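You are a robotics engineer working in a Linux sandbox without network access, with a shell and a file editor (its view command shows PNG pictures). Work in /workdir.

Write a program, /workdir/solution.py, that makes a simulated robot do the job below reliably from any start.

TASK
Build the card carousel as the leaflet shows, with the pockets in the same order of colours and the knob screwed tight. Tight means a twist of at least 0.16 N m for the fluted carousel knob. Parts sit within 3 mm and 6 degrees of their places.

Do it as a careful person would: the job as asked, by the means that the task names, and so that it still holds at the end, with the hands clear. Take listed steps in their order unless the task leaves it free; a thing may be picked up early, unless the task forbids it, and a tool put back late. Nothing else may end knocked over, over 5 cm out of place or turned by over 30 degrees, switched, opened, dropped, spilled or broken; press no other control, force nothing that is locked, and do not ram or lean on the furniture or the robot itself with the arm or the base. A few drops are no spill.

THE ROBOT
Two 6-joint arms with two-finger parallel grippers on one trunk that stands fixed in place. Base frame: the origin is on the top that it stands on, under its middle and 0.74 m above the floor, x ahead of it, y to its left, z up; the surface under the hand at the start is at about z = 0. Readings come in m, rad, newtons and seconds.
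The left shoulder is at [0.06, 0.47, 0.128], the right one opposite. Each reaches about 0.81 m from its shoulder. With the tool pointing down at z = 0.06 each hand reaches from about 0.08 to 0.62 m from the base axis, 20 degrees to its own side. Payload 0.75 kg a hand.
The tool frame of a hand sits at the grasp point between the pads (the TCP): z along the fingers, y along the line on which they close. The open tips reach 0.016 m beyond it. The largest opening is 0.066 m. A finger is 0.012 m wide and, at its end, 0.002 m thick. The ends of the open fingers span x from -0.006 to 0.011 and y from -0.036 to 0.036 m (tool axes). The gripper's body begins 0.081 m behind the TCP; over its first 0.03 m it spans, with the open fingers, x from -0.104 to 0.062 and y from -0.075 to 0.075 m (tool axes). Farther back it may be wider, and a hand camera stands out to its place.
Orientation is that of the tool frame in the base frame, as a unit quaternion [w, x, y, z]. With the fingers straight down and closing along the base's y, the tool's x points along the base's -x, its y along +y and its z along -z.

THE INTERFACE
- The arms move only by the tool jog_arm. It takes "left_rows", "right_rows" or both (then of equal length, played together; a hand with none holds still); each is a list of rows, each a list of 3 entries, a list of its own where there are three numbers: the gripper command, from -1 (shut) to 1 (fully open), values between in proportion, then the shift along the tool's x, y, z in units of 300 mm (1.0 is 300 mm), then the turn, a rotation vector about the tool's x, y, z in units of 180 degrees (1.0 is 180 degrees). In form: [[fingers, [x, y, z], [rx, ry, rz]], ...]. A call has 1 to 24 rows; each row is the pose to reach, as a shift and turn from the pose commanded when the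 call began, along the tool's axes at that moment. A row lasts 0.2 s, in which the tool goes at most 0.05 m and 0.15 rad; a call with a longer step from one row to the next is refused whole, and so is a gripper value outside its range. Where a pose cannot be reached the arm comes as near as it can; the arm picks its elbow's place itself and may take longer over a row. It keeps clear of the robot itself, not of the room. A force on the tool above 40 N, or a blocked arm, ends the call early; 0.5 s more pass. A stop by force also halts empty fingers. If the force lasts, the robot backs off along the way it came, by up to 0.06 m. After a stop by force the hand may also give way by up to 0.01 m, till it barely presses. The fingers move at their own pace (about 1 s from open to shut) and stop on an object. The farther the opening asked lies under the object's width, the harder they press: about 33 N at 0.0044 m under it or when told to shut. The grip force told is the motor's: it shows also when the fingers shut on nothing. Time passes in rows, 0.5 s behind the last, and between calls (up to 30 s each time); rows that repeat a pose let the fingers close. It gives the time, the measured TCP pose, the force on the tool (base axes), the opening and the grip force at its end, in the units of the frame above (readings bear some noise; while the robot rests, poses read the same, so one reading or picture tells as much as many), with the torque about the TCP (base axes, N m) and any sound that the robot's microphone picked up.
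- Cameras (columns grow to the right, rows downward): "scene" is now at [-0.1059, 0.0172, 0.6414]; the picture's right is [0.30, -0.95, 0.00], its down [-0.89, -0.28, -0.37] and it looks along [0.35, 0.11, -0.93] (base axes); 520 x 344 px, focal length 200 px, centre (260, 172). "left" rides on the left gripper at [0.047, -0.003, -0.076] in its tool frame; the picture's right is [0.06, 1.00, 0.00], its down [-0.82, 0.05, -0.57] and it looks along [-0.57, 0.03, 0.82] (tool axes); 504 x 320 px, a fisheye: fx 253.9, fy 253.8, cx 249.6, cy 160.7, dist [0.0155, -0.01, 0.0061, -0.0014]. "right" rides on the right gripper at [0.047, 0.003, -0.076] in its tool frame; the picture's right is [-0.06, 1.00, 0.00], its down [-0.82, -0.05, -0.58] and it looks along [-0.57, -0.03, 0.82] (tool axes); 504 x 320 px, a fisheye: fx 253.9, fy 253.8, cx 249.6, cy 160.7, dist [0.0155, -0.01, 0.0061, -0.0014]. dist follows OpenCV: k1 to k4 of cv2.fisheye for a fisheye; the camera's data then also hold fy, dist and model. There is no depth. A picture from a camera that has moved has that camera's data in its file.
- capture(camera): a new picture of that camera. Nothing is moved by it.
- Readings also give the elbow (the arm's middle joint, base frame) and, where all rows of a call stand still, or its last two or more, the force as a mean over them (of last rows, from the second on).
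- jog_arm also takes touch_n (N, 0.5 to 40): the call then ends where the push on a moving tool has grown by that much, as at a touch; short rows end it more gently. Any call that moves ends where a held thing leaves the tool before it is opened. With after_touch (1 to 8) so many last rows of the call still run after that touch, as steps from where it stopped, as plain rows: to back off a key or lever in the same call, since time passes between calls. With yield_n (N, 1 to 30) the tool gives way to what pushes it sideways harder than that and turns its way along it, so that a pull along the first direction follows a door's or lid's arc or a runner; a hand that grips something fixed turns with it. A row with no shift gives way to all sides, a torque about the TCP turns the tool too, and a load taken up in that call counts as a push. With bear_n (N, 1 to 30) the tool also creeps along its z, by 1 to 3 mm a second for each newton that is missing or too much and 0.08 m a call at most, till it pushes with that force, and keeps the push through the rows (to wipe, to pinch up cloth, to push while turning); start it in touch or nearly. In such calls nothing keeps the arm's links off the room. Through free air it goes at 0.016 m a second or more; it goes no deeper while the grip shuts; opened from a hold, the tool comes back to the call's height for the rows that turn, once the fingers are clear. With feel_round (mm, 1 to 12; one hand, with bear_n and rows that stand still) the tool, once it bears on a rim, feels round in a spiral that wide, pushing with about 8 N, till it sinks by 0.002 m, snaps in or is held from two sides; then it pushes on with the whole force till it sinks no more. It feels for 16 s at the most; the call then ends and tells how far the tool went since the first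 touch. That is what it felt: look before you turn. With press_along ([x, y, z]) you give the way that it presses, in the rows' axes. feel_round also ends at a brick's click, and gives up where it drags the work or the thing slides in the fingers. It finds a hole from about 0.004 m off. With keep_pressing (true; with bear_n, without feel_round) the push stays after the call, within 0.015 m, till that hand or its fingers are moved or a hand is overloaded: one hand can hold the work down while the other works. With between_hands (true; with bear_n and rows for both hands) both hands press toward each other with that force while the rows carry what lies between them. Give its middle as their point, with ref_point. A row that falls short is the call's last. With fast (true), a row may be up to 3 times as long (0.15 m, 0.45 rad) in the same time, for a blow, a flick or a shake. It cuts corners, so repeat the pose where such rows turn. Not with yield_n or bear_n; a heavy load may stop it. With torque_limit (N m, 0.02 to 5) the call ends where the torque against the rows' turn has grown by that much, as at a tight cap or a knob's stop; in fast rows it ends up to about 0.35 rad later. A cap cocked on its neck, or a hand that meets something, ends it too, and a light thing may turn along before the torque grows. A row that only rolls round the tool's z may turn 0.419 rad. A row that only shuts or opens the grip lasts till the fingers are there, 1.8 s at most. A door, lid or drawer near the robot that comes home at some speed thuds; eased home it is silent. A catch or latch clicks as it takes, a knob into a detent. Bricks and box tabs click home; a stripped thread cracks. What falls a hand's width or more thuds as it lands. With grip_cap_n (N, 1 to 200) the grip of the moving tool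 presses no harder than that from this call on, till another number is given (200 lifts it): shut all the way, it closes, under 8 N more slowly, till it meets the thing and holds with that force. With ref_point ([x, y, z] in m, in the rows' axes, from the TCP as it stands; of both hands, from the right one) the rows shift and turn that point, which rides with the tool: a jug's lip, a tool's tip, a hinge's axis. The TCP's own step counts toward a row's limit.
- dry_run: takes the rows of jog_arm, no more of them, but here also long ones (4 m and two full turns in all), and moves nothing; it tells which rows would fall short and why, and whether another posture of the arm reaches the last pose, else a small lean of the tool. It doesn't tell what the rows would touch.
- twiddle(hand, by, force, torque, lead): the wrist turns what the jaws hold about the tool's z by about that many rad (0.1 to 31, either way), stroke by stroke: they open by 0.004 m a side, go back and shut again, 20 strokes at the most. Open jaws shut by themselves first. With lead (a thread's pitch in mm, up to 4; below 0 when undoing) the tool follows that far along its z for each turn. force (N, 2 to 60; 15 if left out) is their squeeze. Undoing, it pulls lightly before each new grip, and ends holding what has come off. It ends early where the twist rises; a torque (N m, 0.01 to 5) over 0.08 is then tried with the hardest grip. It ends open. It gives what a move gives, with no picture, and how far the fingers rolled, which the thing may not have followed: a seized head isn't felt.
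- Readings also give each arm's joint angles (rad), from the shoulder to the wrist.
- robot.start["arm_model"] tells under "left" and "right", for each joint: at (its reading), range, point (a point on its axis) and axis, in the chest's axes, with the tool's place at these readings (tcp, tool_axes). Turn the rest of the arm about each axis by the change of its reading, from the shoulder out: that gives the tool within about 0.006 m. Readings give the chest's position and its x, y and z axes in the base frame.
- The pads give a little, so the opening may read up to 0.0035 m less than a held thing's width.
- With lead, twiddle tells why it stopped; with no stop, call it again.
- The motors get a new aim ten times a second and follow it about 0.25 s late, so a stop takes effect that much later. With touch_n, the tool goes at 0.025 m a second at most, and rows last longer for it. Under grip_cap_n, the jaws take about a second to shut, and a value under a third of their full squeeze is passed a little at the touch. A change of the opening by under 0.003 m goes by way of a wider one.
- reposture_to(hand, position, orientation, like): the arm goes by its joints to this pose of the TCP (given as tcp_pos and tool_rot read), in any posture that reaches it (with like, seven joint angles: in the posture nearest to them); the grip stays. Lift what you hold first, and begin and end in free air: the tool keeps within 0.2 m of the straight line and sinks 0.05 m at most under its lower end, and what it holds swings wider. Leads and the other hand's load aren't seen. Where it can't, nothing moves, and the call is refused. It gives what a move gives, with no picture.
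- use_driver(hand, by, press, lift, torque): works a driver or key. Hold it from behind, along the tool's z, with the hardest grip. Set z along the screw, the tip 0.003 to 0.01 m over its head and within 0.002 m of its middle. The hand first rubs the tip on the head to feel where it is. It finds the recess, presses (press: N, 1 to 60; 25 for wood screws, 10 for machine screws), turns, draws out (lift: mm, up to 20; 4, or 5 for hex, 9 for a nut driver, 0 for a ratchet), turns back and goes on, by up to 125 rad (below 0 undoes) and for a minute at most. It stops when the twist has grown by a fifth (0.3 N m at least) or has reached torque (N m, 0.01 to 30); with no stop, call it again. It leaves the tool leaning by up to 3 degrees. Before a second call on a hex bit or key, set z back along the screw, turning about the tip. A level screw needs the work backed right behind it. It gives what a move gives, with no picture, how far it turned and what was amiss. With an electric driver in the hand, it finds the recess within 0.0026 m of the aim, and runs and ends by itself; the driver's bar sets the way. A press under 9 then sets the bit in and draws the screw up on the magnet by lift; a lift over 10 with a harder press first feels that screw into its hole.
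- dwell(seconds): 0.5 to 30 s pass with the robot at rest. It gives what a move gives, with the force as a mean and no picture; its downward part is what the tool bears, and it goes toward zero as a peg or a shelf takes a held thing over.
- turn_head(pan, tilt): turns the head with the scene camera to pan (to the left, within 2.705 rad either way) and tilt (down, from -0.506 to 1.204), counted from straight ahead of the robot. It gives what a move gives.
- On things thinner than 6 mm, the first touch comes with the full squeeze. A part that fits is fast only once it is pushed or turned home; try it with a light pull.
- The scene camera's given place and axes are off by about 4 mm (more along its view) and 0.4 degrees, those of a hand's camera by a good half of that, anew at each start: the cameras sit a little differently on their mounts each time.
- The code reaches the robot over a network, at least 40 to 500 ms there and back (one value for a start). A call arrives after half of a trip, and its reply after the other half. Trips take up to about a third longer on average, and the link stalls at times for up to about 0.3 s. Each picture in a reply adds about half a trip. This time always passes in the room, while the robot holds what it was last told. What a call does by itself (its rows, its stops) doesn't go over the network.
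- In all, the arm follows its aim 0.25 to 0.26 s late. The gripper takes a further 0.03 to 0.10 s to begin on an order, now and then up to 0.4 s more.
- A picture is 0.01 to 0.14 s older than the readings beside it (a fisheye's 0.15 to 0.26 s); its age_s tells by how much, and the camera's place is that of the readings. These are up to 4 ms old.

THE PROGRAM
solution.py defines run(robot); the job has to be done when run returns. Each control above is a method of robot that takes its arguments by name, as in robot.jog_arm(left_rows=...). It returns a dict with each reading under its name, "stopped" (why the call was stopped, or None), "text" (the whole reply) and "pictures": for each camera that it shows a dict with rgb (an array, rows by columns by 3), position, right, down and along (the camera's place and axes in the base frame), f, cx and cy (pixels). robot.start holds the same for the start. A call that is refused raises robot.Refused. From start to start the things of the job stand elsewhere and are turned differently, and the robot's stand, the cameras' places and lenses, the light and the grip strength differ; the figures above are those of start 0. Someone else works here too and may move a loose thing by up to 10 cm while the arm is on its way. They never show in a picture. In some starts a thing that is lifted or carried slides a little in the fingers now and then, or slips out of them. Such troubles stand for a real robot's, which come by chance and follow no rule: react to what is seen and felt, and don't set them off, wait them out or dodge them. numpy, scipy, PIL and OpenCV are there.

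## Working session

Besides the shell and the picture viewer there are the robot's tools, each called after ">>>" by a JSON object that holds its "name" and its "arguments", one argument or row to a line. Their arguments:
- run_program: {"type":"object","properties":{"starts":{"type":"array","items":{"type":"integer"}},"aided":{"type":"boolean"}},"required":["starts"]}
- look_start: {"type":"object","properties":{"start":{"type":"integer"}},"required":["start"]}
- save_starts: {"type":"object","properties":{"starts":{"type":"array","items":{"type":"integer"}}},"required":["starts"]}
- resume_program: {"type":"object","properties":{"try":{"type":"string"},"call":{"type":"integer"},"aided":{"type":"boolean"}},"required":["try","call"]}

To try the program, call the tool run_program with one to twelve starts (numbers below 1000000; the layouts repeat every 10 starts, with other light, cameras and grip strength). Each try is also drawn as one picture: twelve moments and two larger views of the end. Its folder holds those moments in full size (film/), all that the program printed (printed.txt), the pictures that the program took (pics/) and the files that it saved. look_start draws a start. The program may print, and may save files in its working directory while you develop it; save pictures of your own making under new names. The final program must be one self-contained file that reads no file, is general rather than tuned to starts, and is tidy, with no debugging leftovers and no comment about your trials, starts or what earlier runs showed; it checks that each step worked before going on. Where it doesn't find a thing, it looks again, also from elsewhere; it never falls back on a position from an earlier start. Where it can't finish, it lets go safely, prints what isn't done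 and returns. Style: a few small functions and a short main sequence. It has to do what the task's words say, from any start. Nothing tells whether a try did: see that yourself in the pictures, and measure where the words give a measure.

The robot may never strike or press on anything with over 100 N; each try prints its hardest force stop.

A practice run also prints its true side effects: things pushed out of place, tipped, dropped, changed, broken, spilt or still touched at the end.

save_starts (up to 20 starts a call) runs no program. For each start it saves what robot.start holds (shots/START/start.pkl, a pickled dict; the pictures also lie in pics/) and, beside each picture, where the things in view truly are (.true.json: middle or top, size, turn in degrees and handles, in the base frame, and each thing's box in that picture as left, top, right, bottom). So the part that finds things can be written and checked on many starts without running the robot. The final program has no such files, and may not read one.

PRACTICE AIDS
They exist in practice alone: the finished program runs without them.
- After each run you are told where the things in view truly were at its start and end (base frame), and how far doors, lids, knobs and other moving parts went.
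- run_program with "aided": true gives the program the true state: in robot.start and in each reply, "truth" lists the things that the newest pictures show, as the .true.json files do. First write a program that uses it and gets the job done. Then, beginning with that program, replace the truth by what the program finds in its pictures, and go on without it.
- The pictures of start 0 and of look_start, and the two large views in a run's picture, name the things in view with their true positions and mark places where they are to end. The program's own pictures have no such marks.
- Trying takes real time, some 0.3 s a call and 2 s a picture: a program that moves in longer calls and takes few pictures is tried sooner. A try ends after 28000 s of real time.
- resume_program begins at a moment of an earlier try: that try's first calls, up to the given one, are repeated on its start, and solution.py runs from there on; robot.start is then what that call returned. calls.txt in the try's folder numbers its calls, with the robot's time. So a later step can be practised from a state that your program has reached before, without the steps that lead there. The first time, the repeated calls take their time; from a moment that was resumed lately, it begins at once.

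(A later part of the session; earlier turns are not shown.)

```bash
cd /workdir; cat src/e_job.py
```

```text
# ---------------------------------------------------------------- picking and placing

# The tool's pose in the part's frame, and the part's pose on the table as it is put down, if it is to be turned over.
Grasp = namedtuple('Grasp', 'pose width opening squeeze flip', defaults=(0, 0.066, 25, None))
# For each shape: height of the fingertips on it, its width there, the opening to approach with (m), the squeeze (N).
GRIPS = {FOOT: (0.062, 0.010, 0.034, 30), RING: (0.002, 0.031, 0.050, 20), HUB: (0.046, 0.0236, 0.044, 30),
         POCKET: (0.010, 0.0339, 0.050, 20), KNOB: (0.010, 0.0308, 0.046, 25)}
GRIP_YAWS = {HUB: range(45, 360, 90), POCKET: (0, 180)}
TIPS = flat(3.6 * MM, 0, 16.4 * MM)  # the middle of the fingers' ends, in the tool frame


def grasps(shape, leans=(0,)):
    """Grasps from above. The pads' middle lies beside the roll axis; the knob has to lie on that axis."""
    return [Grasp(flat(0, 0, GRIPS[shape][0], yaw * DEG) @ DOWN @ pose(turn=(0, lean * DEG, 0)) @ inv(TIPS)
                  @ flat(TIPS[0, 3] * (shape is KNOB), 0), *GRIPS[shape][1:])
            for lean in leans for yaw in GRIP_YAWS.get(shape, range(0, 360, 15))]


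def pinches():
    """Grasps on a pocket's end wall or sleeve, for where the hand has no room across the pocket."""
    spots = [((x, y, z), lean, 2.1) for y, z, lean in ((7.5, 26, 0), (11.5, 28.5, 10), (2, 26, -30)) for x in (-47, 47)]
    return [Grasp(pose(MM * np.array(tips), (lean * DEG, 0, 0)) @ flat(0, 0, 0, yaw * DEG) @ DOWN @ inv(TIPS),
                  width * MM, (width + 18) * MM)
            for tips, lean, width in spots + [((0, -14, 16), 30, 26.6)] for yaw in (90, -90)]


def rescues(shape, righting):
    """Grasps on a fallen part: to turn it up by a quarter turn at most, from one lean of the hand to the other, or
    just to carry it. The hand starts with its camera on the upper side, so as to see the part."""
    turn, way = np.clip(shape.angle, -90, 90), np.sign(shape.angle)
    lean, yaws = (turn * 4 / 9, [-90 * way]) if righting else (15 * way, [-90, 90])
    flip = raised(shape.part.tipped(shape.angle - turn), 0.004) @ inv(shape.frame)
    return [Grasp(spin @ pose(handle, (lean * DEG, 0, 0)) @ flat(0, 0, -0.005, yaw * DEG) @ DOWN @ inv(TIPS),
                  shape.width, shape.width + 0.017, flip=flip @ inv(spin) if righting else None)
            for spin in alike(shape) for handle in shape.handles for yaw in yaws]


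def alike(shape):
    """The turns after which a shape looks the same."""
    return [flat(0, 0, 0, yaw) for yaw in np.arange(0, 359 * DEG, shape.symmetry or 15 * DEG)]


def reaches(bench, arm, tool):
    route, near = bench.route(arm, tool), [flat(x * MM, y * MM) @ tool for x, y in ((7, 0), (0, 7), (-7, 0), (0, -7))]
    return min(arm.reserve(T) for T in route[-2:]) > LEAST_RESERVE and arm.allows(*route, *near)


def usable(bench, name, options, least=0.0):
    """Arms, with those of the grasps that keep clear of everything and that the robot allows.

    The best come first, but those that have been tried in vain come later.
    """
    tools = [bench.places[name] @ G.pose for G in options]
    tries = [sum(norm(tool - T) < 0.4 for T in bench.tried) for tool in tools]
    for arm in bench.nearest_arms(name):
        ratings = np.array([bench.rating(arm, tool, G.opening, name) for tool, G in zip(tools, options)])
        for i in sorted(np.flatnonzero(ratings > least), key=lambda i: -ratings[i] * 0.6 ** tries[i]):
            if reaches(bench, arm, tools[i]):
                yield arm, options[i]


def look_from(bench, arm, tool, name):
    arm.fingers(0.066)
    bench.travel(arm, tool)
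    return bench.spot(arm.look(bench.things(name)), name, stances(name), slack(20, 5, 3, 10))


def look_closely(bench, name):
    """A hand's camera tells whether the part is where it seems to be, and whether it stands or lies."""
    top = SHAPES[name].points[:, 2].max()
    posts = [Grasp(flat(0, 0, height, yaw * DEG) @ DOWN @ flat(0.7 * height, 0))
             for height in (top + 0.06, 0.18) for yaw in range(0, 360, 45)]
    return any(look_from(bench, arm, bench.places[name] @ post.pose, name)
               for arm, post in islice(usable(bench, name, posts), 2))


def look_for(bench, name):
    """Seeks a part with the hands' cameras: where it was last seen, then all over the table."""
    if name in bench.places and look_closely(bench, name):
        return
    for arm, bearing, lean in product(bench.arms, (40, 100), (0, -25)):
        tool = arm.polar(-np.sign(arm.shoulder[1]) * bearing * DEG, 0.24, 0.27) @ pose(turn=(0, lean * DEG, 0))
        if bench.rating(arm, tool, 0.066) > 0 and look_from(bench, arm, tool, name) and look_closely(bench, name):
            return
    raise Trouble(f'the {name} is not to be found')


def take_stock(bench, name, doubtful=False):
    """Finds where everything stands. The hands look for the foot or the named part if there is doubt about it."""
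    missed = bench.survey()
    if 'foot' in missed:
        look_for(bench, 'foot')
    if bench.is_loose(name) and (doubtful or name in missed or bench.shapes[name] in FALLEN):
        look_for(bench, name)


def has_part(arm):
    return arm.holds and max(0.5 * MM, arm.grasp.width - 5 * MM) < arm.gap < arm.grasp.width + 3 * MM


def check_hold(arm, view):
    """Finds how the held part lies in the fingers; it may have slid, turned, or swung about the pads."""
    shape = SHAPES[arm.holds]
    if not has_part(arm):
        raise Trouble(f'the {arm.holds} has slipped out')
    moved = lambda hold, slide, swing, yaw: (arm.tool @ pose((0, 0, slide * MM), (0, swing * DEG, 0)) @ hold
                                             @ flat(0, 0, 0, yaw * DEG))
    turns = [(0, 0)] + [(4, 0), (-4, 0)] * (shape is POCKET) + [(0, 4), (0, -4)] * (shape is HUB)
    starts = [moved(arm.sure_hold, slide, *turn) for slide in np.arange(-15, 22, 1.5) for turn in turns]
    starts += [moved(arm.hold, 0, swing, yaw) for swing in range(-8, 9, 4) for yaw in range(-12, 13, 4) if shape is HUB]
    doubt = slack(0.7, 1, 1.5, 2)
    found, share, _ = max(fit(view, shape, starts, doubt, 1), fit(view, shape, [arm.held], doubt, 4, 2),
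                          key=lambda f: f[1])
    note('  hold', round(share, 2), twist(inv(arm.grasp.pose @ inv(arm.tool) @ found)) * [1e3, 1e3, 1e3, 57, 57, 57])
    if share < LEAST_SHARE[shape] - 0.05:
        raise Trouble(f'the {arm.holds} has turned in the fingers')
    arm.hold = inv(arm.tool) @ found
    if shape.symmetry and share > 0.55:
        arm.sure_hold = arm.hold
    view.screens += [(shape, found)]
    return view


def pick(bench, arm, name, grasp):
    """Comes down on a part in stages, looking at each, then grips and lifts it."""
    shape, G, place = bench.shapes[name], grasp.pose, bench.places[name]
    above = shape.points[:, 2].max() - (G @ TIPS)[2, 3]
    bench.tried.append(place @ G)
    arm.fingers(grasp.opening)
    bench.travel(arm, arm.eased(raised(place @ G, above + 0.05) @ flat(0.02, 0), place[:3, 3]))
    for i, height in enumerate((above + 0.012, max(0.004, above - 0.02), 0)):
        seen = bench.see(arm, arm.look(bench.things(name)), name, shape, i == 0)
        arm.move(arm.eased(raised(seen @ G, height)))
    arm.move(seen @ G)
    arm.centre(np.zeros(3), (seen @ G)[:3, 3], 0.7 * MM)
    arm.holds, arm.grasp = name, grasp
    arm.hold = arm.sure_hold = inv(arm.tool) @ seen
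    arm.fingers(0, grasp.squeeze)
    note('gap', arm.gap, twist(G @ arm.hold) * 1000)
    if not has_part(arm):
        raise Trouble(f'the grip on the {name} failed')
    arm.move(arm.lifted(arm.tool, 0.03))


def let_go(arm):
    arm.holds = None
    arm.fingers(max(arm.gap, arm.grasp.width) + 0.012)
    arm.move(arm.eased(arm.tool @ flat(0, 0, -0.03)))


def put_down(bench, arm):
    """Sets the held part on a free spot of the table, turned so as to suit both this grasp and the next."""
    name, now, flip = arm.holds, arm.held, arm.grasp.flip
    xy = bench.plot if name == 'foot' else free_spot(bench, arm, name)
    shape, hold = (bench.shapes[name], arm.hold) if flip is None else (SHAPES[name], arm.hold @ inv(flip))
    later = rescues(shape, True) if shape in FALLEN else grasps(shape)
    merit = lambda T: (bench.rating(arm, T @ inv(hold), arm.gap + 0.012, name)
                       + np.mean([max(0, bench.rating(arm, T @ G.pose, G.opening, name)) for G in later[:2]]))
    spots = sorted((flat(*xy, 0, yaw_of(now) + turn * DEG) for turn in range(0, 1 if name == 'foot' else 360, 30)),
                   key=merit, reverse=True)
    spot = next((T for T in spots if reaches(bench, arm, T @ inv(hold))), spots[0])
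    above = raised(spot, 0.03) @ inv(hold)
    if flip is None and room(bench.things(name), np.linspace(now[:2, 3], xy, 30)).min() > FOOT_RADIUS + 0.004:
        arm.move(above)
    else:
        bench.travel(arm, above)
    arm.move(raised(spot, 0.003) @ inv(hold))
    arm.move(raised(spot, -0.002) @ inv(hold), free=False)
    bench.shapes[name], bench.places[name] = shape, spot
    let_go(arm)


def room(things, spots):
    """How far each spot on the table is from the nearest of the things."""
    points = np.vstack([carry(T, shape.points) for shape, T in things])
    return cKDTree(points[points[:, 2] < 0.15, :2]).query(spots)[0]


def free_spot(bench, arm, name):
    """A roomy spot on the arm's side of the table, not far from the part's place."""
    spots = np.mgrid[0.04:0.25:0.01, 0.17:0.33:0.01].reshape(2, -1).T * (1, np.sign(arm.shoulder[1]))
    space = np.minimum(room(bench.things(name), spots), norm(spots - bench.plot, axis=1) - CAROUSEL_RADIUS)
    space -= abs(SHAPES[name].points[:, :2]).max()
    return spots[np.argmax(space.clip(max=0.045) - 0.05 * norm(spots - bench.places[name][:2, 3], axis=1))]


def holds_on(bench, name):
    """Arms and grasps to move a part with, the most fitting first. The hand may lean to get at it."""
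    shape = bench.shapes[name]
    if shape in FALLEN:
        return chain(usable(bench, name, rescues(shape, True), 0.008), usable(bench, name, rescues(shape, False)))
    return chain(usable(bench, name, grasps(shape, (0, 15, -15, 30, -30))),
                 usable(bench, name, pinches() * (shape is POCKET)))


def shift(bench, name):
    """Stands a part in a better place, and up if it has fallen; if no hand can get at it, one of its neighbours."""
    doubtful = bench.shapes[name] in FALLEN
    others = sorted((n for n in STEPS if n != name and n in bench.places and bench.is_loose(n)),
                    key=lambda n: norm((bench.places[n] - bench.places[name])[:2, 3]))
    for mover in [name] + others[:1]:
        for arm, grasp in holds_on(bench, mover):
            pick(bench, arm, mover, grasp)
            put_down(bench, arm)
            return take_stock(bench, name, doubtful)
    raise Trouble(f'the {name} cannot be got at')


def set_foot(bench):
    """Stands the foot where both arms reach it and the carousel has room; clears parts out of its way.

    It moves one thing at a time, and returns True when there is none left to move.
    """
    here = bench.places['foot'][:2, 3]
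    spots = np.r_[[here], np.mgrid[0.16:0.245:0.005, -0.05:0.055:0.005].reshape(2, -1).T]
    reach = np.max([norm(spots - arm.shoulder[:2], axis=1) for arm in bench.arms], axis=0)
    space = {name: room([(SHAPES[name], T)], spots) - (FOOT_RADIUS if name in ('ring', 'hub') else CAROUSEL_RADIUS)
             for name, T in bench.places.items() if name in STEPS}
    fixed = room(bench.things(*PARTS), spots) - CAROUSEL_RADIUS
    cost = ((reach - 0.5).clip(0) + 3 * (reach - 0.52).clip(0) + 0.3 * (0.04 - fixed).clip(0) + 5 * (0.018 - fixed).clip(0)
            + sum(0.3 * (0.035 - s).clip(0, 0.03) + 0.025 * (s < 0.008) for s in space.values()))
    best = np.argmin(cost + 0.015 * (spots != here).any(1))
    note('foot', here * 1000, spots[best] * 1000, cost[[0, best]] * 1000, {n: round(s[best] * 1000) for n, s in space.items() if s[best] < 0.04})
    bench.plot = spots[best]
    in_the_way = [name for name in space if space[name][best] < 0.008]
    if in_the_way:
        shift(bench, in_the_way[0])
    elif best:
        shift(bench, 'foot')
    return not (in_the_way or best)


# ---------------------------------------------------------------- building

ON_POST = ('ring', 'hub')
PITCH, ROLL_RANGE = 1.25 * MM, 2.7
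SEATED_TWIST, LEAST_TWIST, FULL_TWIST = 0.16, 0.28, 0.35  # N m as read, with some 0.05 of the wrist's friction


def entry_height(name):
    """How far above its seat a part first meets the post or its tongue."""
    return (TONGUE_TOP if name in COLOURS else POST_TOP) - SEATS[name][2, 3]


def seat_rating(bench, arm, name, seat, hold):
    tool = bench.places['foot'] @ seat @ inv(hold)
    return min(bench.rating(arm, raised(tool, h), GRIPS[SHAPES[name]][1] + 0.012, name, 'foot', 'hub', 'ring')
               for h in (0, entry_height(name) + 0.004))


def sight(bench, arm, seat, rough=False):
    """Looks at the held part, if any, and at the seat; returns the seat's pose."""
    view = arm.look()
    return bench.see_stand(arm, check_hold(arm, view) if arm.holds else view, rough) @ seat


def approach(bench, arm, name, seat, hold):
    """Comes down over a seat. A held ring or hub hides the post, so the empty hand has been here before it."""
    over = lambda T, height: arm.eased(raised(T, entry_height(name) + height) @ inv(hold), T[:3, 3])
    bench.travel(arm, over(bench.places['foot'] @ seat, 0.042))
    if arm.holds in ON_POST:
        arm.error, arm.error_doubt = arm.error_at_post
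    arm.move(over(sight(bench, arm, seat, rough=True), 0.014))
    target = sight(bench, arm, seat)
    arm.error_at_post = arm.error, arm.error_doubt
    return target


def line_up(bench, arm, seat, target):
    """Brings the held part's hole just over the post or tongue; returns the seat's pose."""
    entry, hole = entry_height(arm.holds), np.array([0, -11.45 * MM * (arm.holds in COLOURS), 0])
    arm.move(raised(target, entry + 0.005) @ inv(arm.hold))
    for _ in range(4):
        arm.centre(carry(arm.hold, hole), carry(target, hole))
        target = sight(bench, arm, seat)
        miss = carry(inv(target) @ arm.held, hole) - hole
        note('lined up', (miss - (0, 0, entry)) * 1000, rotvec(inv(target) @ arm.held) / DEG)
        if norm(miss[:2]) < 0.7 * MM:
            break
    return target


def lower(arm, target, end):
    """Lowers the held part in short steps, till it is so high over the target or goes no farther."""
    height = lambda: (arm.held - target)[2, 3]
    goal = height()
    while end + 1.5 * MM < height() < goal + 7 * MM and has_part(arm):
        goal = max(goal - 0.013, min(end, goal - 0.003))
        arm.move(raised(target, goal) @ inv(arm.hold), pace=0.008, free=False)
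        note('  lag', round((height() - goal) * 1000, 1))


def thread_on(bench, arm, seat):
    """Puts the held part a little way on the post or tongue, and checks that it has gone on."""
    name, entry = arm.holds, entry_height(arm.holds)
    target = approach(bench, arm, name, seat, arm.hold)
    for _ in range(3):
        bench.places[name] = target = line_up(bench, arm, seat, target)
        lower(arm, raised(arm.held, (target - arm.held)[2, 3]), entry - 6 * MM)
        target = sight(bench, arm, seat)
        offset = (inv(target) @ arm.held)[:3, 3]
        note('stage', (offset - (0, 0, entry)) * 1000)
        if offset[2] < entry - 2 * MM and norm(offset[:2]) < 3 * MM:
            return target
    raise Trouble(f'the {name} has not gone on')


def insert(bench, arm, seat):
    """Takes the held part down to its seat; the knob, till its thread has taken."""
    target = thread_on(bench, arm, seat)
    if arm.holds == 'knob':
        return arm.turn(min(2, ROLL_RANGE - arm.q[5]))
    if arm.holds == 'hub':  # its bore would catch on the shoulder under the thread
        arm.move(raised(target, entry_height('hub') - 0.022) @ inv(arm.hold), pace=0.0006, free=False, wiggle=0.012)
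    lower(arm, target, 0)


def check_seat(bench, arm, name, seat):
    """Does the part sit in its place, now that the hand is off it? If not, it is a loose part again."""
    for _ in range(3):
        view = arm.look()
        place = bench.see_stand(arm, view) @ seat
        view.screens = fingers_at(arm.tool, arm.gap) + bench.things(name)
        starts = [raised(place, height) for height in np.arange(0, entry_height(name) + 0.003, 0.002)]
        starts += spun(HUB, place, 45, 3) if name == 'hub' else []
        found, share, _ = fit(view, SHAPES[name], starts, slack(1.5, 1.5, 2, 2), 4)
        note('left', round(share, 2), twist(inv(place) @ found) * 1000)
        seen = share > LEAST_SHARE[SHAPES[name]]
        if seen and norm((found - place)[:3, 3]) < (6 if name in ON_POST else 3.5) * MM:
            return
        arm.move(arm.eased(raised(arm.tool, 0.025)))
    bench.places[name] = found if seen else upright(place)
    raise Trouble(f'the {name} does not sit in its place')


def plan(bench, name, seats):
    """An arm and a grasp that suit the part both where it stands and on its seat; it is moved till there is one."""
    for _ in range(5):
        for arm, grasp in usable(bench, name, [] if bench.shapes[name] in FALLEN else grasps(SHAPES[name])):
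            if any(seat_rating(bench, arm, name, seat, inv(grasp.pose)) > 0 for seat in seats):
                return arm, grasp
        shift(bench, name)
    raise Trouble(f'no grasp suits the {name}')


def turn_seats(bench, name):
    """Sets the hub's arms askew to the robot; gives each colour the arm of the hub that lies nearest to it."""
    foot = bench.places['foot']
    if name == 'hub':
        bench.places['foot'] = flat(*foot[:2, 3], 0, 45 * DEG)
    elif bench.built[-1:] == ['hub']:
        far = lambda T: sum(norm((T @ SEATS[n])[:2, 3] - bench.nearest_arms(n)[0].shoulder[:2]) ** 2
                            for n in COLOURS if n in bench.places)
        bench.places['foot'] = min((foot @ flat(0, 0, 0, k * 90 * DEG) for k in range(4)), key=far)


def mount(bench, name):
    turn_seats(bench, name)
    seats = [SEATS[name] @ turn for turn in alike(SHAPES[name])]
    arm, grasp = plan(bench, name, seats)
    best_seat = lambda hold: max(seats, key=lambda seat: seat_rating(bench, arm, name, seat, hold))
    arm.fingers(grasp.opening)
    if name in ON_POST and on_table(bench.places[name]):
        approach(bench, arm, name, best_seat(inv(grasp.pose)), inv(grasp.pose))
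    pick(bench, arm, name, grasp)
    check_hold(arm, arm.look())
    arm.sure_hold = arm.hold
    seat = best_seat(arm.hold)
    insert(bench, arm, seat)
    let_go(arm)
    if name != 'knob':
        check_seat(bench, arm, name, seat)
    del bench.places[name]
    bench.built.append(name)


def stroke(bench, arm):
    """One stroke of the wrist with the knob in the fingers; True once the knob is tight."""
    pressed, twists = 0.003, [0]
    arm.press(pressed)
    while arm.q[5] < ROLL_RANGE and np.mean(twists[-2:]) < FULL_TWIST and sum(t > SEATED_TWIST for t in twists) < 16:
        seated = twists[-1] > SEATED_TWIST
        if seated and pressed < 0.008:
            arm.press(0.008 - pressed)
            pressed = 0.008
        angle = min(0.04 if seated else 0.25 if bench.thread_left < PITCH else 1.4, ROLL_RANGE + 0.05 - arm.q[5])
        twists.append(arm.turn(angle))
        bench.thread_left = max(0, bench.thread_left - angle * PITCH / (2 * np.pi))
    arm.press(-pressed)
    note('stroke', round(bench.thread_left * 1000, 1), [round(t, 2) for t in twists[-12:]], arm.gap)
    return np.mean(twists[-2:]) > LEAST_TWIST


def tighten(bench):
    """Screws the knob down, stroke by stroke, till the twist shows that it is tight."""
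    _, width, opening, squeeze = GRIPS[KNOB]
    over = [arm for arm in bench.arms if norm((arm.tool - bench.places['foot'])[:2, 3]) < 0.02]
    arm = over[0] if over else bench.nearest_arms('foot')[0]
    on_knob = lambda stand: max((stand @ bench.seat('knob') @ G.pose for G in grasps(KNOB)), key=lambda T: T[:3, 0] @ arm.tool[:3, 0])
    arm.grasp = grasps(KNOB)[0]
    arm.fingers(opening)
    if not over:
        bench.travel(arm, raised(on_knob(bench.places['foot']), 0.05))
        arm.move(raised(on_knob(bench.see_stand(arm, arm.look(), rough=True)), 0.025))
    for _ in range(12):
        arm.turn(0.1 - ROLL_RANGE - arm.q[5])
        for _ in range(3):
            goal = on_knob(bench.see_stand(arm, arm.look()))
            if abs(goal[2, 3] - arm.tool[2, 3]) < 2.5 * MM and arm.centre(np.zeros(3), goal[:3, 3], 0.6 * MM) < MM:
                break
            arm.move(goal)
        if arm.fingers(0, squeeze) < width / 2:
            bench.built.remove('knob')
            raise Trouble('the knob is not on the post')
        if abs(arm.gap - width) > 3 * MM:
            raise Trouble('the grip on the knob failed')
        tight = stroke(bench, arm)
        arm.fingers(opening)
        if tight:
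            arm.move(arm.eased(raised(arm.tool, 0.03)))
            return check_seat(bench, arm, 'knob', SEATS['knob'])
    raise Trouble('the knob does not come tight')


def recover(bench):
    """Empties the hands."""
    for arm in bench.arms:
        if has_part(arm):
            put_down(bench, arm)
        elif arm.grip == -1:
            let_go(arm)


def do_step(bench, name):
    """One step of the leaflet, tried afresh after any trouble; True if it is done."""
    bench.tried = []
    for attempt in range(8):
        try:
            recover(bench)
            take_stock(bench, name, doubtful=attempt > 0)
            if not bench.built:
                any(set_foot(bench) for _ in range(4))
            note('==', name, len(bench.robot.log))
            if name not in bench.built:
                mount(bench, name)
            if name == 'knob':
                tighten(bench)
            return True
        except Trouble as trouble:
            print('TROUBLE', len(bench.robot.log), trouble)
    return False


note = print


def get_ready(bench):
    for arm in bench.arms:
        arm.mount = find_mount(bench.robot.start['pictures'][arm.side], arm.side, arm.gap)
        arm.settle()
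    bench.robot.turn_head(pan=0, tilt=1.2)


def withdraw(bench):
    """Empties the hands and takes them clear."""
    for _ in range(3):
        try:
            recover(bench)
            return bench.park()
        except Trouble as trouble:
            print(f'Trouble: {trouble}.')
    print('Not done: the hands are not both empty and clear.')


def run(robot):
    bench = Bench(robot)
    get_ready(bench)
    undone = list(dropwhile(lambda name: do_step(bench, name), STEPS))
    withdraw(bench)
    print(f'Not done: {", ".join(undone)}.' if undone else 'The carousel is built and its knob is tight.')
```

```bash
cd /workdir; cat src/c_arm.py src/d_bench.py
```

```text
# ---------------------------------------------------------------- the arms

JOINTS = [0, 1, 3, 4, 5, 6]  # the third entry of the joint readings is not a joint
UPPER_ARM, FOREARM, WRIST = np.array([0.06, 0, 0.3]), 0.3, 0.1997
EASY_STRETCH, FULL_STRETCH = 0.59, 0.602
DOWN = pose(turn=(0, np.pi, 0))


def lead(q, way):
    """How far each joint must be aimed beyond q, against the arm's weight and, going this way, its friction."""
    reach = 0.306 * np.sin(q[1] + 0.2) + FOREARM * np.sin(q[1] + q[2])
    return np.array([0, 3 - 56 * reach, -6, 0, 0, 0]) / 1000 + way * np.array([2, 4 + 35 * reach, 8, 1.5, 3, 2]) / 1000


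class Arm:
    """One arm. Its joints are soft, stick, and read wrong by a degree or two; it learns all three."""

    def __init__(self, robot, side):
        self.robot, self.side = robot, side
        model = robot.start['arm_model'][side]
        self.shoulder = np.add(model['point'][1], robot.start['chest position'])
        self.limits = np.array(model['range'])[JOINTS].T
        self.limits[:, 3], self.limits[0, 4] = (-1.5, 1.5), 0.2  # keeps the wrist from flipping over
        self.trim = np.zeros(6)
        self.error, self.error_doubt = np.zeros(6), np.eye(6) * (1.5 * DEG) ** 2
        self.error_at_post = self.error, self.error_doubt  # the same two, as measured over the bare post
        self.mount, self.grip, self.aim = CAMERA_MOUNT[side], 1.0, None
        self.holds = self.grasp = None  # the held part's name, and the grasp used on it
        self.hold = self.sure_hold = None  # its pose in the tool frame: as last seen, and as last seen clearly
        self.read(robot.start)

    def read(self, reply):
        self.reply, self.gap = reply, reply[self.side + '_finger_gap']
        turn = Rotation.from_quat(np.roll(reply[self.side + '_tool_rot'], -1)).as_matrix()
        self.q = self.joints(pose(reply[self.side + '_tcp_pos'], turn))

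    def forward(self, q):
        return (pose(self.shoulder, (0, 0, q[0])) @ pose(turn=(0, q[1], 0)) @ pose(UPPER_ARM, (0, q[2], 0))
                @ pose((0, 0, FOREARM), (0, 0, q[3])) @ pose(turn=(0, q[4], 0)) @ pose((0, 0, WRIST), (0, 0, q[5])))

    def stretch(self, T):
        """From the shoulder to the wrist, at a tool pose."""
        return carry(T, np.array([0, 0, -WRIST])) - self.shoulder

    def joints(self, T):
        """The joint angles for a tool pose, elbow up."""
        (x, y, z), upper, bend = self.stretch(T), norm(UPPER_ARM), np.arctan2(UPPER_ARM[0], UPPER_ARM[2])
        far = min(norm([x, y, z]), upper + FOREARM - 1e-6)
        slope, waist = np.arctan2(np.hypot(x, y), z), np.arctan2(y, x)
        shoulder = slope - np.arccos((upper ** 2 + far ** 2 - FOREARM ** 2) / (2 * upper * far)) - bend
        fore = slope + np.arccos((FOREARM ** 2 + far ** 2 - upper ** 2) / (2 * FOREARM * far))
        rest = Rotation.from_euler('ZY', (waist, fore)).inv() * Rotation.from_matrix(T[:3, :3])
        return np.r_[waist, shoulder, fore - shoulder, rest.as_euler('ZYZ')]

    def reserve(self, T):
        """How far the joints are from their limits at a tool pose (rad); below 0 where it is out of reach."""
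        q = self.joints(T)
        return -1 if norm(self.stretch(T)) > FULL_STRETCH else np.min([q - self.limits[0], self.limits[1] - q])

    def eased(self, T, pivot=None):
        """The pose, leaned outward (about the pivot, else on the spot) as far as needed to be within easy reach."""
        across, pivot = unit(np.cross(T[:3, 3] - self.shoulder, (0, 0, 1))), T[:3, 3] if pivot is None else pivot
        for lean in range(40):
            leaned = pose(pivot, across * lean * DEG) @ pose(-pivot) @ T
            if norm(self.stretch(leaned)) < EASY_STRETCH:
                break
        return leaned

    def lifted(self, T, height):
        """The pose raised, and drawn away from the arm's own base if it is close to that."""
        out = T[:2, 3] - self.shoulder[:2]
        return self.eased(flat(*unit(out) * np.clip(0.22 - norm(out), 0, height / 2), height) @ T)

    @property
    def tool(self):
        return self.forward(self.q + self.error)

    @property
    def held(self):
        return self.tool @ self.hold

    def settle(self):
        """Aims the arm afresh where it stands: at the start, and after a call that fell short."""
        self.aim = self.forward(self.q + lead(self.q, 0) + self.trim)
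        x, y, z, w = Rotation.from_matrix(self.aim[:3, :3]).as_quat().tolist()
        try:
            self.read(self.robot.reposture_to(hand=self.side, position=self.aim[:3, 3].tolist(), orientation=[w, x, y, z],
                                              like=self.reply[self.side + '_joint angles']))
        except self.robot.Refused:
            self.aim = self.forward(self.q)

    def rows(self, aims):
        steps = [twist(inv(self.aim) @ aim) for aim in aims]
        return {self.side + '_rows': [[self.grip, (s[:3] / 0.3).tolist(), (s[3:] / np.pi).tolist()] for s in steps]}

    def play_rows(self, aims, **options):
        for i in range(0, len(aims), 24):
            try:
                self.read(self.robot.jog_arm(**self.rows(aims[i:i + 24]), **options))
                fault = self.reply['stopped'] or 'out of reach' in self.reply['text'] and 'out of reach'
            except self.robot.Refused as refusal:
                fault = str(refusal)
            if fault:
                self.settle()
                raise Trouble(f'the {self.side} arm fell short: {fault}')
            self.aim = aims[i:i + 24][-1]

    def sweep(self, q, goal, pace):
        """Joint angles from q to a tool pose, evenly in bearing, reach, height and the tool's turn."""
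        if self.reserve(goal) < 0:
            raise Trouble(f'the {self.side} arm cannot reach {goal[:3, 3].round(3)}')
        start, end = self.forward(q), self.joints(goal)
        count = int(max(norm((goal - start)[:3, 3]) / pace, (abs(end - q)[[0, 5]].sum()) / (3 * pace),
                        abs(end - q).max() / (3 * pace))) + 1
        ends = [T[:3, 3] - self.shoulder for T in (start, goal)]
        polar = np.array([(np.arctan2(y, x), np.hypot(x, y), z) for x, y, z in ends])
        path = []
        for part in np.arange(1, count) / count:
            T, (bearing, reach, height) = self.forward(q + part * (end - q)), np.dot((1 - part, part), polar)
            T[:3, 3] = self.shoulder + (reach * np.cos(bearing), reach * np.sin(bearing), height)
            path.append(self.joints(T) if self.reserve(T) >= 0 else q + part * (end - q))
        return path + [end]

    def path(self, goals, pace):
        """The joint readings along a way through the goals."""
        path = [self.q + self.error]
        for goal in goals:
            path += self.sweep(path[-1], goal, pace)
        return np.array(path) - self.error

    def allows(self, *goals):
        """Would the robot, which keeps well clear of its own body, go through these poses?"""
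        try:
            aims = [self.forward(q) for q in self.path(goals, 0.3)[1:]]
            return 'fall short' not in self.robot.dry_run(**self.rows(aims[-24:]))['text']
        except (Trouble, self.robot.Refused):
            return False

    def move(self, *goals, pace=0.028, free=True, wiggle=0.0):
        """Moves the tool through the goals, leading each joint by its friction; the wrist may circle as it goes."""
        path = self.path(goals, pace)
        way, aims, end = np.zeros(6), [], path[-1]
        for i, (last, q) in enumerate(zip(path, path[1:])):
            way = np.where(abs(q - last) > 0.0003, np.sign(q - last), way) * (abs(path - self.q).max(0) > 0.001)
            circling = wiggle * np.array([0, 0, 0, np.sin(0.8 * i) / max(0.5, np.sin(q[4])), np.cos(0.8 * i), 0])
            aims.append(self.forward(q + lead(q, way) + self.trim + circling))
        self.play_rows(aims + aims[-1:] * 2 + [self.forward(end + lead(end, 0) + self.trim)])
        self.error_doubt = self.error_doubt + np.eye(6) * (0.3 * DEG) ** 2 * abs(end - path[0]).sum()
        self.trim += 0.3 * free * abs(way) * (end - self.q).clip(-0.008, 0.008)

    def centre(self, point, target, tolerance=0.35 * MM):
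        """Brings a point that rides with the tool over a target, by small steps of the wrist alone."""
        wrist = np.eye(6)[3:5]
        for _ in range(8):
            place = lambda step: carry(self.forward(self.q + self.error + step), point)[:2]
            miss = target[:2] - place(0)
            if norm(miss) < tolerance:
                break
            step = np.linalg.solve(np.array([place(1e-4 * d) - place(0) for d in wrist]).T * 1e4, miss) @ wrist
            self.play_rows([self.forward(self.joints(self.aim) + step.clip(-0.01, 0.01))] * 2)
        return norm(target[:2] - carry(self.tool, point)[:2])

    def look(self, screens=()):
        picture = self.robot.capture(camera=self.side)['pictures'][self.side]
        view = View(picture, self.tool @ self.mount)
        view.screens = fingers_at(self.tool, self.gap) + list(screens)
        return view

    def locate(self, view, shape, T, wide):
        """Fits a standing shape; None if it isn't there. Its seeming tilt and height tell how wrong the joints read."""
        tool, q = self.tool, self.q + self.error
        J = np.array([twist(inv(T) @ self.forward(q + d) @ inv(tool) @ T) for d in 1e-6 * np.eye(6)]).T * 1e6
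        doubt = slack(15 if wide else 4, *((0.3, 0.05) if on_table(T) else (4, 4)), 3) + J @ self.error_doubt @ J.T
        starts, reach, count = (spun(shape, T, 45, 4), 45, 5) if wide else ([T], 6, 2)
        found, share, left = fit(view, RIM if shape is FOOT else shape, starts, doubt, reach, count)
        if share < LEAST_SHARE[shape] + (0 if wide else 0.15):
            return None
        if shape is FOOT and not self.holds:
            found, left = lean_to_post(view, found, left)
        gain = -self.error_doubt @ J.T @ inv(doubt)
        self.error = self.error + gain @ twist(inv(T) @ found)
        self.error_doubt = self.error_doubt - gain @ (doubt - left) @ gain.T
        return self.tool @ inv(tool) @ found

    def fingers(self, gap, force=15):
        """Sets the opening (0 grips, with that force) and returns the opening reached."""
        self.grip = float(np.clip(gap / 0.033 - 1, -1, 1))
        self.play_rows([self.aim] * 3, grip_cap_n=force)
        return self.gap

    def turn(self, angle):
        """Rolls the tool alone, clockwise from above; returns the twist that it then exerts."""
        count = int(abs(angle) / 0.4) + 1
        self.play_rows([self.aim @ flat(0, 0, 0, angle * min(1, i / count)) for i in range(1, count + 2)])
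        return self.reply[self.side + '_torque'][2]

    def press(self, depth):
        """Aims the soft arm lower, so that it presses with about a newton for each millimetre."""
        self.play_rows([raised(self.aim, -depth)])

    def polar(self, bearing, reach, height, roll=0.0):
        """A tool-down pose, given from the shoulder."""
        return flat(*self.shoulder[:2], 0, bearing) @ flat(reach, 0, height, -roll) @ DOWN


# ---------------------------------------------------------------- the bench: what stands where

PARTS = ('foot', *COLOURS, 'hub', 'ring', 'knob')
STEPS = ('ring', 'hub', 'green', 'blue', 'yellow', 'red', 'knob')
ROUND = ('red', 'yellow', 'blue', 'green')  # the leaflet's view from above, anticlockwise
SEATS = {'foot': np.eye(4), 'ring': flat(0, 0, RING_SEAT), 'hub': flat(0, 0, HUB_SEAT), 'knob': flat(0, 0, KNOB_SEAT),
         **{name: flat(0, 0, POCKET_SEAT, k * 90 * DEG) @ flat(0, POCKET_RADIUS) for k, name in enumerate(ROUND)}}
TRAVEL_HEIGHT, SWING_REACH, LEAST_RESERVE = 0.21, 0.26, 0.1


def stances(name):
    """The part's shape as it stands, then as it may lie."""
    return [SHAPES[name]] + [shape for shape in FALLEN if shape.part is SHAPES[name]]


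def hand_at(tool, gap):
    return fingers_at(tool, gap) + [(PALM, tool)]


class Bench:
    """The two arms, where the loose things stand, and what is built on the foot."""

    def __init__(self, robot):
        self.robot, self.places, self.built, self.thread_left = robot, {}, [], THREAD_LENGTH
        self.shapes = dict(SHAPES)  # each thing's shape as it stands or lies
        self.plot = None  # where the carousel is to stand
        self.tried = []  # the tool's poses at the grasps of this step
        self.arms = [Arm(robot, side) for side in ('left', 'right')]
        self.body = [(MAST, np.eye(4))] + [(ARM_BASE, flat(*arm.shoulder[:2])) for arm in self.arms]

    def seat(self, name):
        return raised(SEATS[name], self.thread_left * (name == 'knob'))

    def things(self, *but):
        places = {**self.places, **{name: self.places['foot'] @ self.seat(name) for name in self.built}}
        return self.body + [(self.shapes[name], T) for name, T in places.items() if name not in but]

    def is_loose(self, name):
        """Is the part by itself on the table, as far as is known?"""
        return not self.built if name == 'foot' else name not in self.built and on_table(self.places.get(name, np.eye(4)))

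    def nearest_arms(self, name):
        return sorted(self.arms, key=lambda arm: norm(arm.shoulder[:2] - self.places[name][:2, 3]))

    def rating(self, arm, tool, gap, *but):
        """How good a tool pose is (below 0: of no use): clear of everything first, then easy for the arm."""
        reserve = arm.reserve(tool)
        if reserve < LEAST_RESERVE:
            return -1
        ease = min(1, 0.4 + 2 * reserve) - 0.05 * abs(arm.joints(tool)[5]) - (1 + tool[2, 2])
        return min(0.025, clearance(hand_at(tool, gap), self.things(*but))) * ease

    def route(self, arm, goal):
        """Up and clear of the arm's own base, round it, out and down."""
        goal = arm.eased(goal)
        start, end = arm.joints(arm.tool), arm.joints(goal)
        high = [arm.lifted(T, max(0, TRAVEL_HEIGHT - T[2, 3])) for T in (arm.tool, goal)]
        swing = [arm.polar(q[0], SWING_REACH, T[2, 3], q[5]) for q, T in zip((start, end), high)]
        return [high[0], *(swing if abs(start[0] - end[0]) > 0.35 else ()), high[1], goal]

    def park(self, but=None):
        for arm in self.arms:
            if arm is not but and norm(arm.tool[:2, 3] - arm.shoulder[:2] - (SWING_REACH, 0)) > 0.03:
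                arm.move(*self.route(arm, arm.polar(0, SWING_REACH, 0.26)))

    def travel(self, arm, goal):
        self.park(but=arm)
        arm.move(*self.route(arm, goal))

    def survey(self):
        """Finds the carousel and the loose parts with the scene camera; returns the parts that it misses."""
        self.park()
        view = View(self.robot.capture(camera='scene')['pictures']['scene'])
        view.screens = self.body
        if 'leaflet' not in self.places:
            self.places['leaflet'] = find_leaflet(view)
        if self.built:
            view.screens = self.things(*PARTS)
            self.find_carousel(view)
        loose, missed = [name for name in PARTS if self.is_loose(name)], []
        for i, name in enumerate(loose):
            view.screens = self.things(*missed, *loose[i:])
            if not (self.spot(view, name, [SHAPES[name]]) or self.spot(view, name, stances(name)[1:])):
                missed.append(name)
        return missed

    def spot(self, view, name, shapes, doubt=ON_TABLE):
        found = find_part(view, name, shapes, doubt)
        if found:
            self.shapes[name], self.places[name] = found
        return bool(found)

    def find_carousel(self, view):
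        shape = Shape([carry(self.seat(name), solid * MM) / MM for name in ['foot'] + self.built
                       for solid in SHAPES[name].solids], symmetry=360 if 'hub' in self.built else 0)
        pockets = {name: likeness(view, name) for name in self.built if name in COLOURS}
        colours = lambda T: sum(colour_match(view, like, POCKET, T @ SEATS[name]) for name, like in pockets.items())
        for reach, span, least in ((6, 20, 0.7), (40, 180, 0.4)):
            found, share, _ = fit(view, shape, spun(shape, self.places['foot'], span, 10), ON_TABLE, reach, 6)
            note('carousel', reach, round(share, 2))
            if share > least:
                self.places['foot'] = max((upright(found) @ flat(0, 0, 0, k * 90 * DEG) for k in range(4)), key=colours)
                return

    def see(self, arm, view, name, shape, rough):
        """Fits a standing shape in a hand's picture and notes its place."""
        T = self.places[name]
        for wide in (False, True)[rough:]:
            found = arm.locate(view, shape, T, wide)
            if found is not None:
                if not shape.symmetry:
                    found = found @ flat(0, 0, 0, yaw_of(T) - yaw_of(found))
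                self.places[name] = upright(found) if on_table(T) else found
                return found
        self.places[name] = upright(T)
        raise Trouble(f'the {name} is not where it was')

    def see_stand(self, arm, view, rough=False):
        view.screens += self.things(arm.holds, 'foot', 'hub' if 'hub' in self.built else None)
        return self.see(arm, view, 'foot', STAND if 'hub' in self.built else FOOT, rough)
```

```bash
cd /workdir; cat src/a_geometry.py; 
```

```text
"""Builds the card carousel: foot, thrust ring, hub, four pockets, knob.

Every part has an edge model. The scene camera finds the parts roughly; the hand cameras then
fit the models to both the held part and its seat, and the arm is steered by the difference.
"""
import copy
from collections import defaultdict, namedtuple
from itertools import chain, dropwhile, islice, product

import cv2
import numpy as np
from numpy.linalg import inv, norm
from scipy.spatial import cKDTree
from scipy.spatial.transform import Rotation

MM = 0.001
DEG = np.pi / 180


class Trouble(Exception):
    """A step did not work out."""


# ---------------------------------------------------------------- poses and shapes

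def unit(v):
    return v / norm(v, axis=-1, keepdims=True)


def pose(at=(0, 0, 0), turn=(0, 0, 0)):
    """4 x 4 pose from a position and a rotation (vector or matrix)."""
    out = np.eye(4)
    out[:3, :3] = turn if np.ndim(turn) == 2 else Rotation.from_rotvec(turn).as_matrix()
    out[:3, 3] = at
    return out


def flat(x, y, z=0.0, yaw=0.0):
    return pose((x, y, z), (0, 0, yaw))


def raised(T, height):
    return flat(0, 0, height) @ T


def carry(T, points):
    return points @ T[:3, :3].T + T[:3, 3]


def rotvec(T):
    return Rotation.from_matrix(T[:3, :3]).as_rotvec()


def twist(T):
    return np.r_[T[:3, 3], rotvec(T)]


def yaw_of(T):
    return np.arctan2(T[1, 0], T[0, 0])


def upright(T):
    return flat(*T[:2, 3], 0, yaw_of(T))


def on_table(T):
    return np.allclose(T, upright(T))


def wrap(angle, period=2 * np.pi):
    return (angle + period / 2) % period - period / 2


def rect(x0, x1, y0, y1, z):
    return np.array([(x0, y0, z), (x1, y0, z), (x1, y1, z), (x0, y1, z)], float)


def circle(r, z, n=40):
    a = np.arange(n) * 2 * np.pi / n
    return np.c_[r * np.cos(a), r * np.sin(a), np.full(n, z)]


def box(x0, x1, y0, y1, z0, z1):
    return np.array([rect(x0, x1, y0, y1, z0), rect(x0, x1, y0, y1, z1)])


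def cone(r0, z0, r1, z1, n=40):
    return np.array([circle(r0, z0, n), circle(r1, z1, n)])


def slab(x0, x1, outline):
    return np.array([[(x, y, z) for y, z in outline] for x in (x0, x1)], float)


class Shape:
    """Convex solids (two parallel outlines each, in mm), with points along their edges.

    It looks the same after a turn of so many degrees (symmetry; 0 if it is round).
    """

    def __init__(self, solids, holes=(), spacing=2.0, symmetry=360):
        self.solids, self.symmetry, self.faces, edges = solids, symmetry * DEG, [], []
        for a, b in (solid * MM for solid in solids):
            a2, b2, n = np.roll(a, -1, 0), np.roll(b, -1, 0), len(a)
            cap = np.cross(a[1] - a[0], a[2] - a[0])
            normals, on = unit(np.vstack([np.cross(a2 - a, b - a), cap, cap])), np.vstack([a, a[0], b[0]])
            normals *= np.sign(((on - (a + b).mean(0) / 2) * normals).sum(1))[:, None]
            self.faces.append((normals, (normals * on).sum(1)))
            for i in range(n):
                edges += [(a[i], a2[i], normals[i], normals[n]), (b[i], b2[i], normals[i], normals[n + 1]),
                          (a[i], b[i], normals[i], normals[i - 1])]
        rims = [(p, q, (0, 0, 1), (0, 0, 0)) for h in holes for p, q in zip(h * MM, np.roll(h * MM, -1, 0))]
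        start, end, left, right = np.array(edges + rims).transpose(1, 0, 2)
        length = norm(end - start, axis=1)
        count = np.maximum(1, np.round(length / (spacing * MM))).astype(int)
        e = np.repeat(np.arange(len(count)), count)
        part = np.concatenate([(np.arange(k) + 0.5) / k for k in count])
        points, along = start[e] + (end - start)[e] * part[:, None], unit(end - start)[e]
        sharp = (left * right).sum(1)[e] < 0.9
        # Probe round each edge point, to drop the seams where two solids join flush.
        a = (np.arange(16)[:, None, None] + 0.5) * np.pi / 8
        probes = points + 0.3 * MM * (np.cos(a) * left[e] + np.sin(a) * np.cross(along, left[e]))
        buried = (self.distance(probes) < 1e-7).sum(0)
        first = np.isin(np.arange(len(e)), np.unique(np.round(points * 2000), axis=0, return_index=True)[1])
        keep = (e >= len(edges)) | np.where(sharp, first & (buried != 8) & (buried < 15), buried <= 8)
        self.points, self.along, self.sharp = points[keep], along[keep], sharp[keep]
        self.left, self.right, self.step = left[e][keep], right[e][keep], (length / count)[e][keep]

    def between(self, low, high):
        """The same solids, with only the edges between two heights (mm)."""
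        part, keep = copy.copy(self), (self.points[:, 2] > low * MM) & (self.points[:, 2] < high * MM)
        for field in ('points', 'along', 'sharp', 'left', 'right', 'step'):
            setattr(part, field, getattr(self, field)[keep])
        return part

    def distance(self, points):
        return np.min([(points @ normals.T - d).max(-1) for normals, d in self.faces], axis=0)

    def hides(self, eye, points, margin=-0.1 * MM):
        """Which points cannot be seen from the eye for this shape, grown by the margin."""
        rays, hidden = points - eye, np.zeros(len(points), bool)
        for normals, d in self.faces:
            slope = rays @ normals.T + 1e-12
            t = (d + margin - normals @ eye) / slope
            hidden |= np.where(slope < 0, t, 0).max(1).clip(0) < np.where(slope > 0, t, 1).min(1).clip(max=0.998)
        return hidden

    def seen_from(self, eye):
        left, right = (((eye - self.points) * n).sum(1) > 0 for n in (self.left, self.right))
        i = np.flatnonzero(np.where(self.sharp, left | right, left != right))
        return i[~self.hides(eye, self.points[i])]

    def tipped(self, angle):
        """Its pose on the table when it is tipped about its x axis by so many degrees."""
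        T = pose(turn=(angle * DEG, 0, 0)) @ flat(0, 0, -self.points[:, 2].max() / 2)
        return raised(T, -carry(T, self.points)[:, 2].min())


class Fallen(Shape):
    """A part that has tipped over. Fingers that close along x get hold of it at its handles (mm), this wide."""

    def __init__(self, part, angle, handles, width, **looks):
        self.part, self.angle, self.width, self.frame = part, angle, width * MM, part.tipped(angle)
        self.handles = carry(self.frame, np.array(handles) * MM)
        super().__init__([carry(self.frame, solid * MM) / MM for solid in part.solids], **looks)


# ---------------------------------------------------------------- the kit and the robot's body

def hub_solids():
    arm = [box(10, 20.4, -5.7, 5.7, 0, 7.4), box(20.4, 64, -12.5, 12.5, 0, 7.4),
           slab(46.1, 49.7, [(-9.7, 7.4), (9.7, 7.4), (9.7, 35), (7, 39.2), (-7, 39.2), (-9.7, 35)])]
    return [cone(11.8, 0, 11.8, 70)] + [carry(flat(0, 0, 0, k * 90 * DEG), s) for k in range(4) for s in arm]


def pocket_solids():
    end = [(-6.6, 0), (17.1, 0), (17.1, 27.7), (-6.6, 44.6)]
    return [box(-48, 48, -8.7, -6.6, 0, 50), box(-45.9, 45.9, 15, 17.1, 0, 27.7), box(-45.9, 45.9, -6.6, 15, 0, 2),
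            slab(-48, -45.9, end), slab(45.9, 48, end), box(-13.3, 13.3, -16.8, -14.2, 0, 33.5),
            box(-13.3, -10.8, -14.2, -8.7, 0, 33.5), box(10.8, 13.3, -14.2, -8.7, 0, 33.5)]


def foot_solids():
    return [cone(66, 0, 66, 9.2, 90), cone(66, 9.2, 18.9, 16, 90), cone(18.9, 16, 16.1, 21.8),
            cone(5, 21.8, 5, 102, 24), cone(4, 101, 4, 113, 24), cone(4, 113, 3, 114, 24)]


RING_SEAT, HUB_SEAT, POCKET_SEAT, KNOB_SEAT, POST_TOP, TONGUE_TOP = MM * np.array([22.2, 31, 38.5, 102, 114, 70.2])
POCKET_RADIUS, FOOT_RADIUS, CAROUSEL_RADIUS, THREAD_LENGTH = MM * np.array([59.35, 66, 91, 7.5])

FOOT = Shape(foot_solids(), symmetry=0)
RIM, POST = FOOT.between(-1, 9.3), FOOT.between(101.9, 115)  # the foot is shiny: only these edges show reliably
POST.sharp = POST.points[:, 2] > 113.9 * MM
RING = Shape([cone(16, 0, 16, 8.2)], holes=[circle(5.4, 8.2)], symmetry=0)
HUB = Shape(hub_solids(), holes=[circle(5.3, 70)], symmetry=90)
POCKET = Shape(pocket_solids())
KNOB = Shape([cone(10.7, 0, 10.7, 13), cone(15.4, 13, 15.4, 27)], symmetry=0)
STAND = Shape(foot_solids() + [solid + (0, 0, HUB_SEAT / MM) for solid in hub_solids()], symmetry=90)
FALLEN = (Fallen(POCKET, -90, [(0, -15, 20)], 26.6), Fallen(POCKET, 90, [(-47, 2, 36), (47, 2, 36)], 2.1),
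          Fallen(KNOB, 69, [(0, 0, 19)], 30.8), Fallen(KNOB, 90, [(0, 0, 19)], 30.8),
          Fallen(KNOB, 180, [(0, 0, 17)], 30.8, holes=[circle(4.2, 27)], symmetry=0),
          Fallen(RING, 90, [(0, 0, 5)], 31, symmetry=180))
LEAFLET = Shape([slab(-210, 210, [(-96, 0), (-95, 0), (38, 265), (37, 265)])], spacing=8)
MAST = Shape([cone(47, 0, 47, 48, 16), box(-34, 30, -33, 33, 48, 115),
              np.array([circle(21, 115, 8) - (5, 0, 0), circle(21, 560, 8) - (180, 0, 0)])], spacing=20)
ARM_BASE = Shape([cone(108, 0, 108, 18, 8), cone(72, 18, 72, 85, 12), cone(60, 85, 60, 160, 12),
                  box(-205, 0, -50, 50, 0, 55)], spacing=20)
FINGER = Shape([np.array([rect(-1.5, 8.8, 0, 0.1, 16.4), rect(-27, 24.4, 6.3, 32, -60)]), box(0, 30, 3, 34, -64, -41)],
               spacing=4)
PALM = Shape([box(-30, 35, -75, 75, -130, -81), box(-104, 62, -30, 30, -150, -78),
              box(-40, 40, -40, 40, -240, -150)], spacing=10)

FINGER_OUTLINE = MM * np.array([[(17.2, 17.4, -25), (8.8, -0.14, 16.44)], [(8.8, 0, 16.44), (-1.5, 0, 16.44)],
                                [(-1.5, 0, 16.44), (-15.2, 3.43, -25)]])
CAMERA_MOUNT = {'left': pose((0.047, -0.0028, -0.076), (-0.4900, -0.4612, 1.4595)),
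                'right': pose((0.047, 0.0028, -0.076), (-0.4688, -0.4977, 1.5743))}
COLOURS = ('red', 'yellow', 'green', 'blue')
SHAPES = {'leaflet': LEAFLET, 'foot': FOOT, 'ring': RING, 'hub': HUB, 'knob': KNOB, **dict.fromkeys(COLOURS, POCKET)}
# The share of a shape's edges that a picture has to show; dark on dark, few of them do.
LEAST_SHARE = defaultdict(lambda: 0.4, {FOOT: 0.7, RING: 0.5, KNOB: 0.3, STAND: 0.3})


def fingers_at(tool, gap):
    return [(FINGER, tool @ np.diag([1, side, 1, 1]) @ flat(0, gap / 2)) for side in (1, -1)]


def clearance(movers, obstacles):
    """The least distance between two lists of (shape, pose)."""
    points = np.vstack([carry(T, shape.points) for shape, T in movers])
    return min(shape.distance(carry(inv(T), points)).min() for shape, T in obstacles)
```

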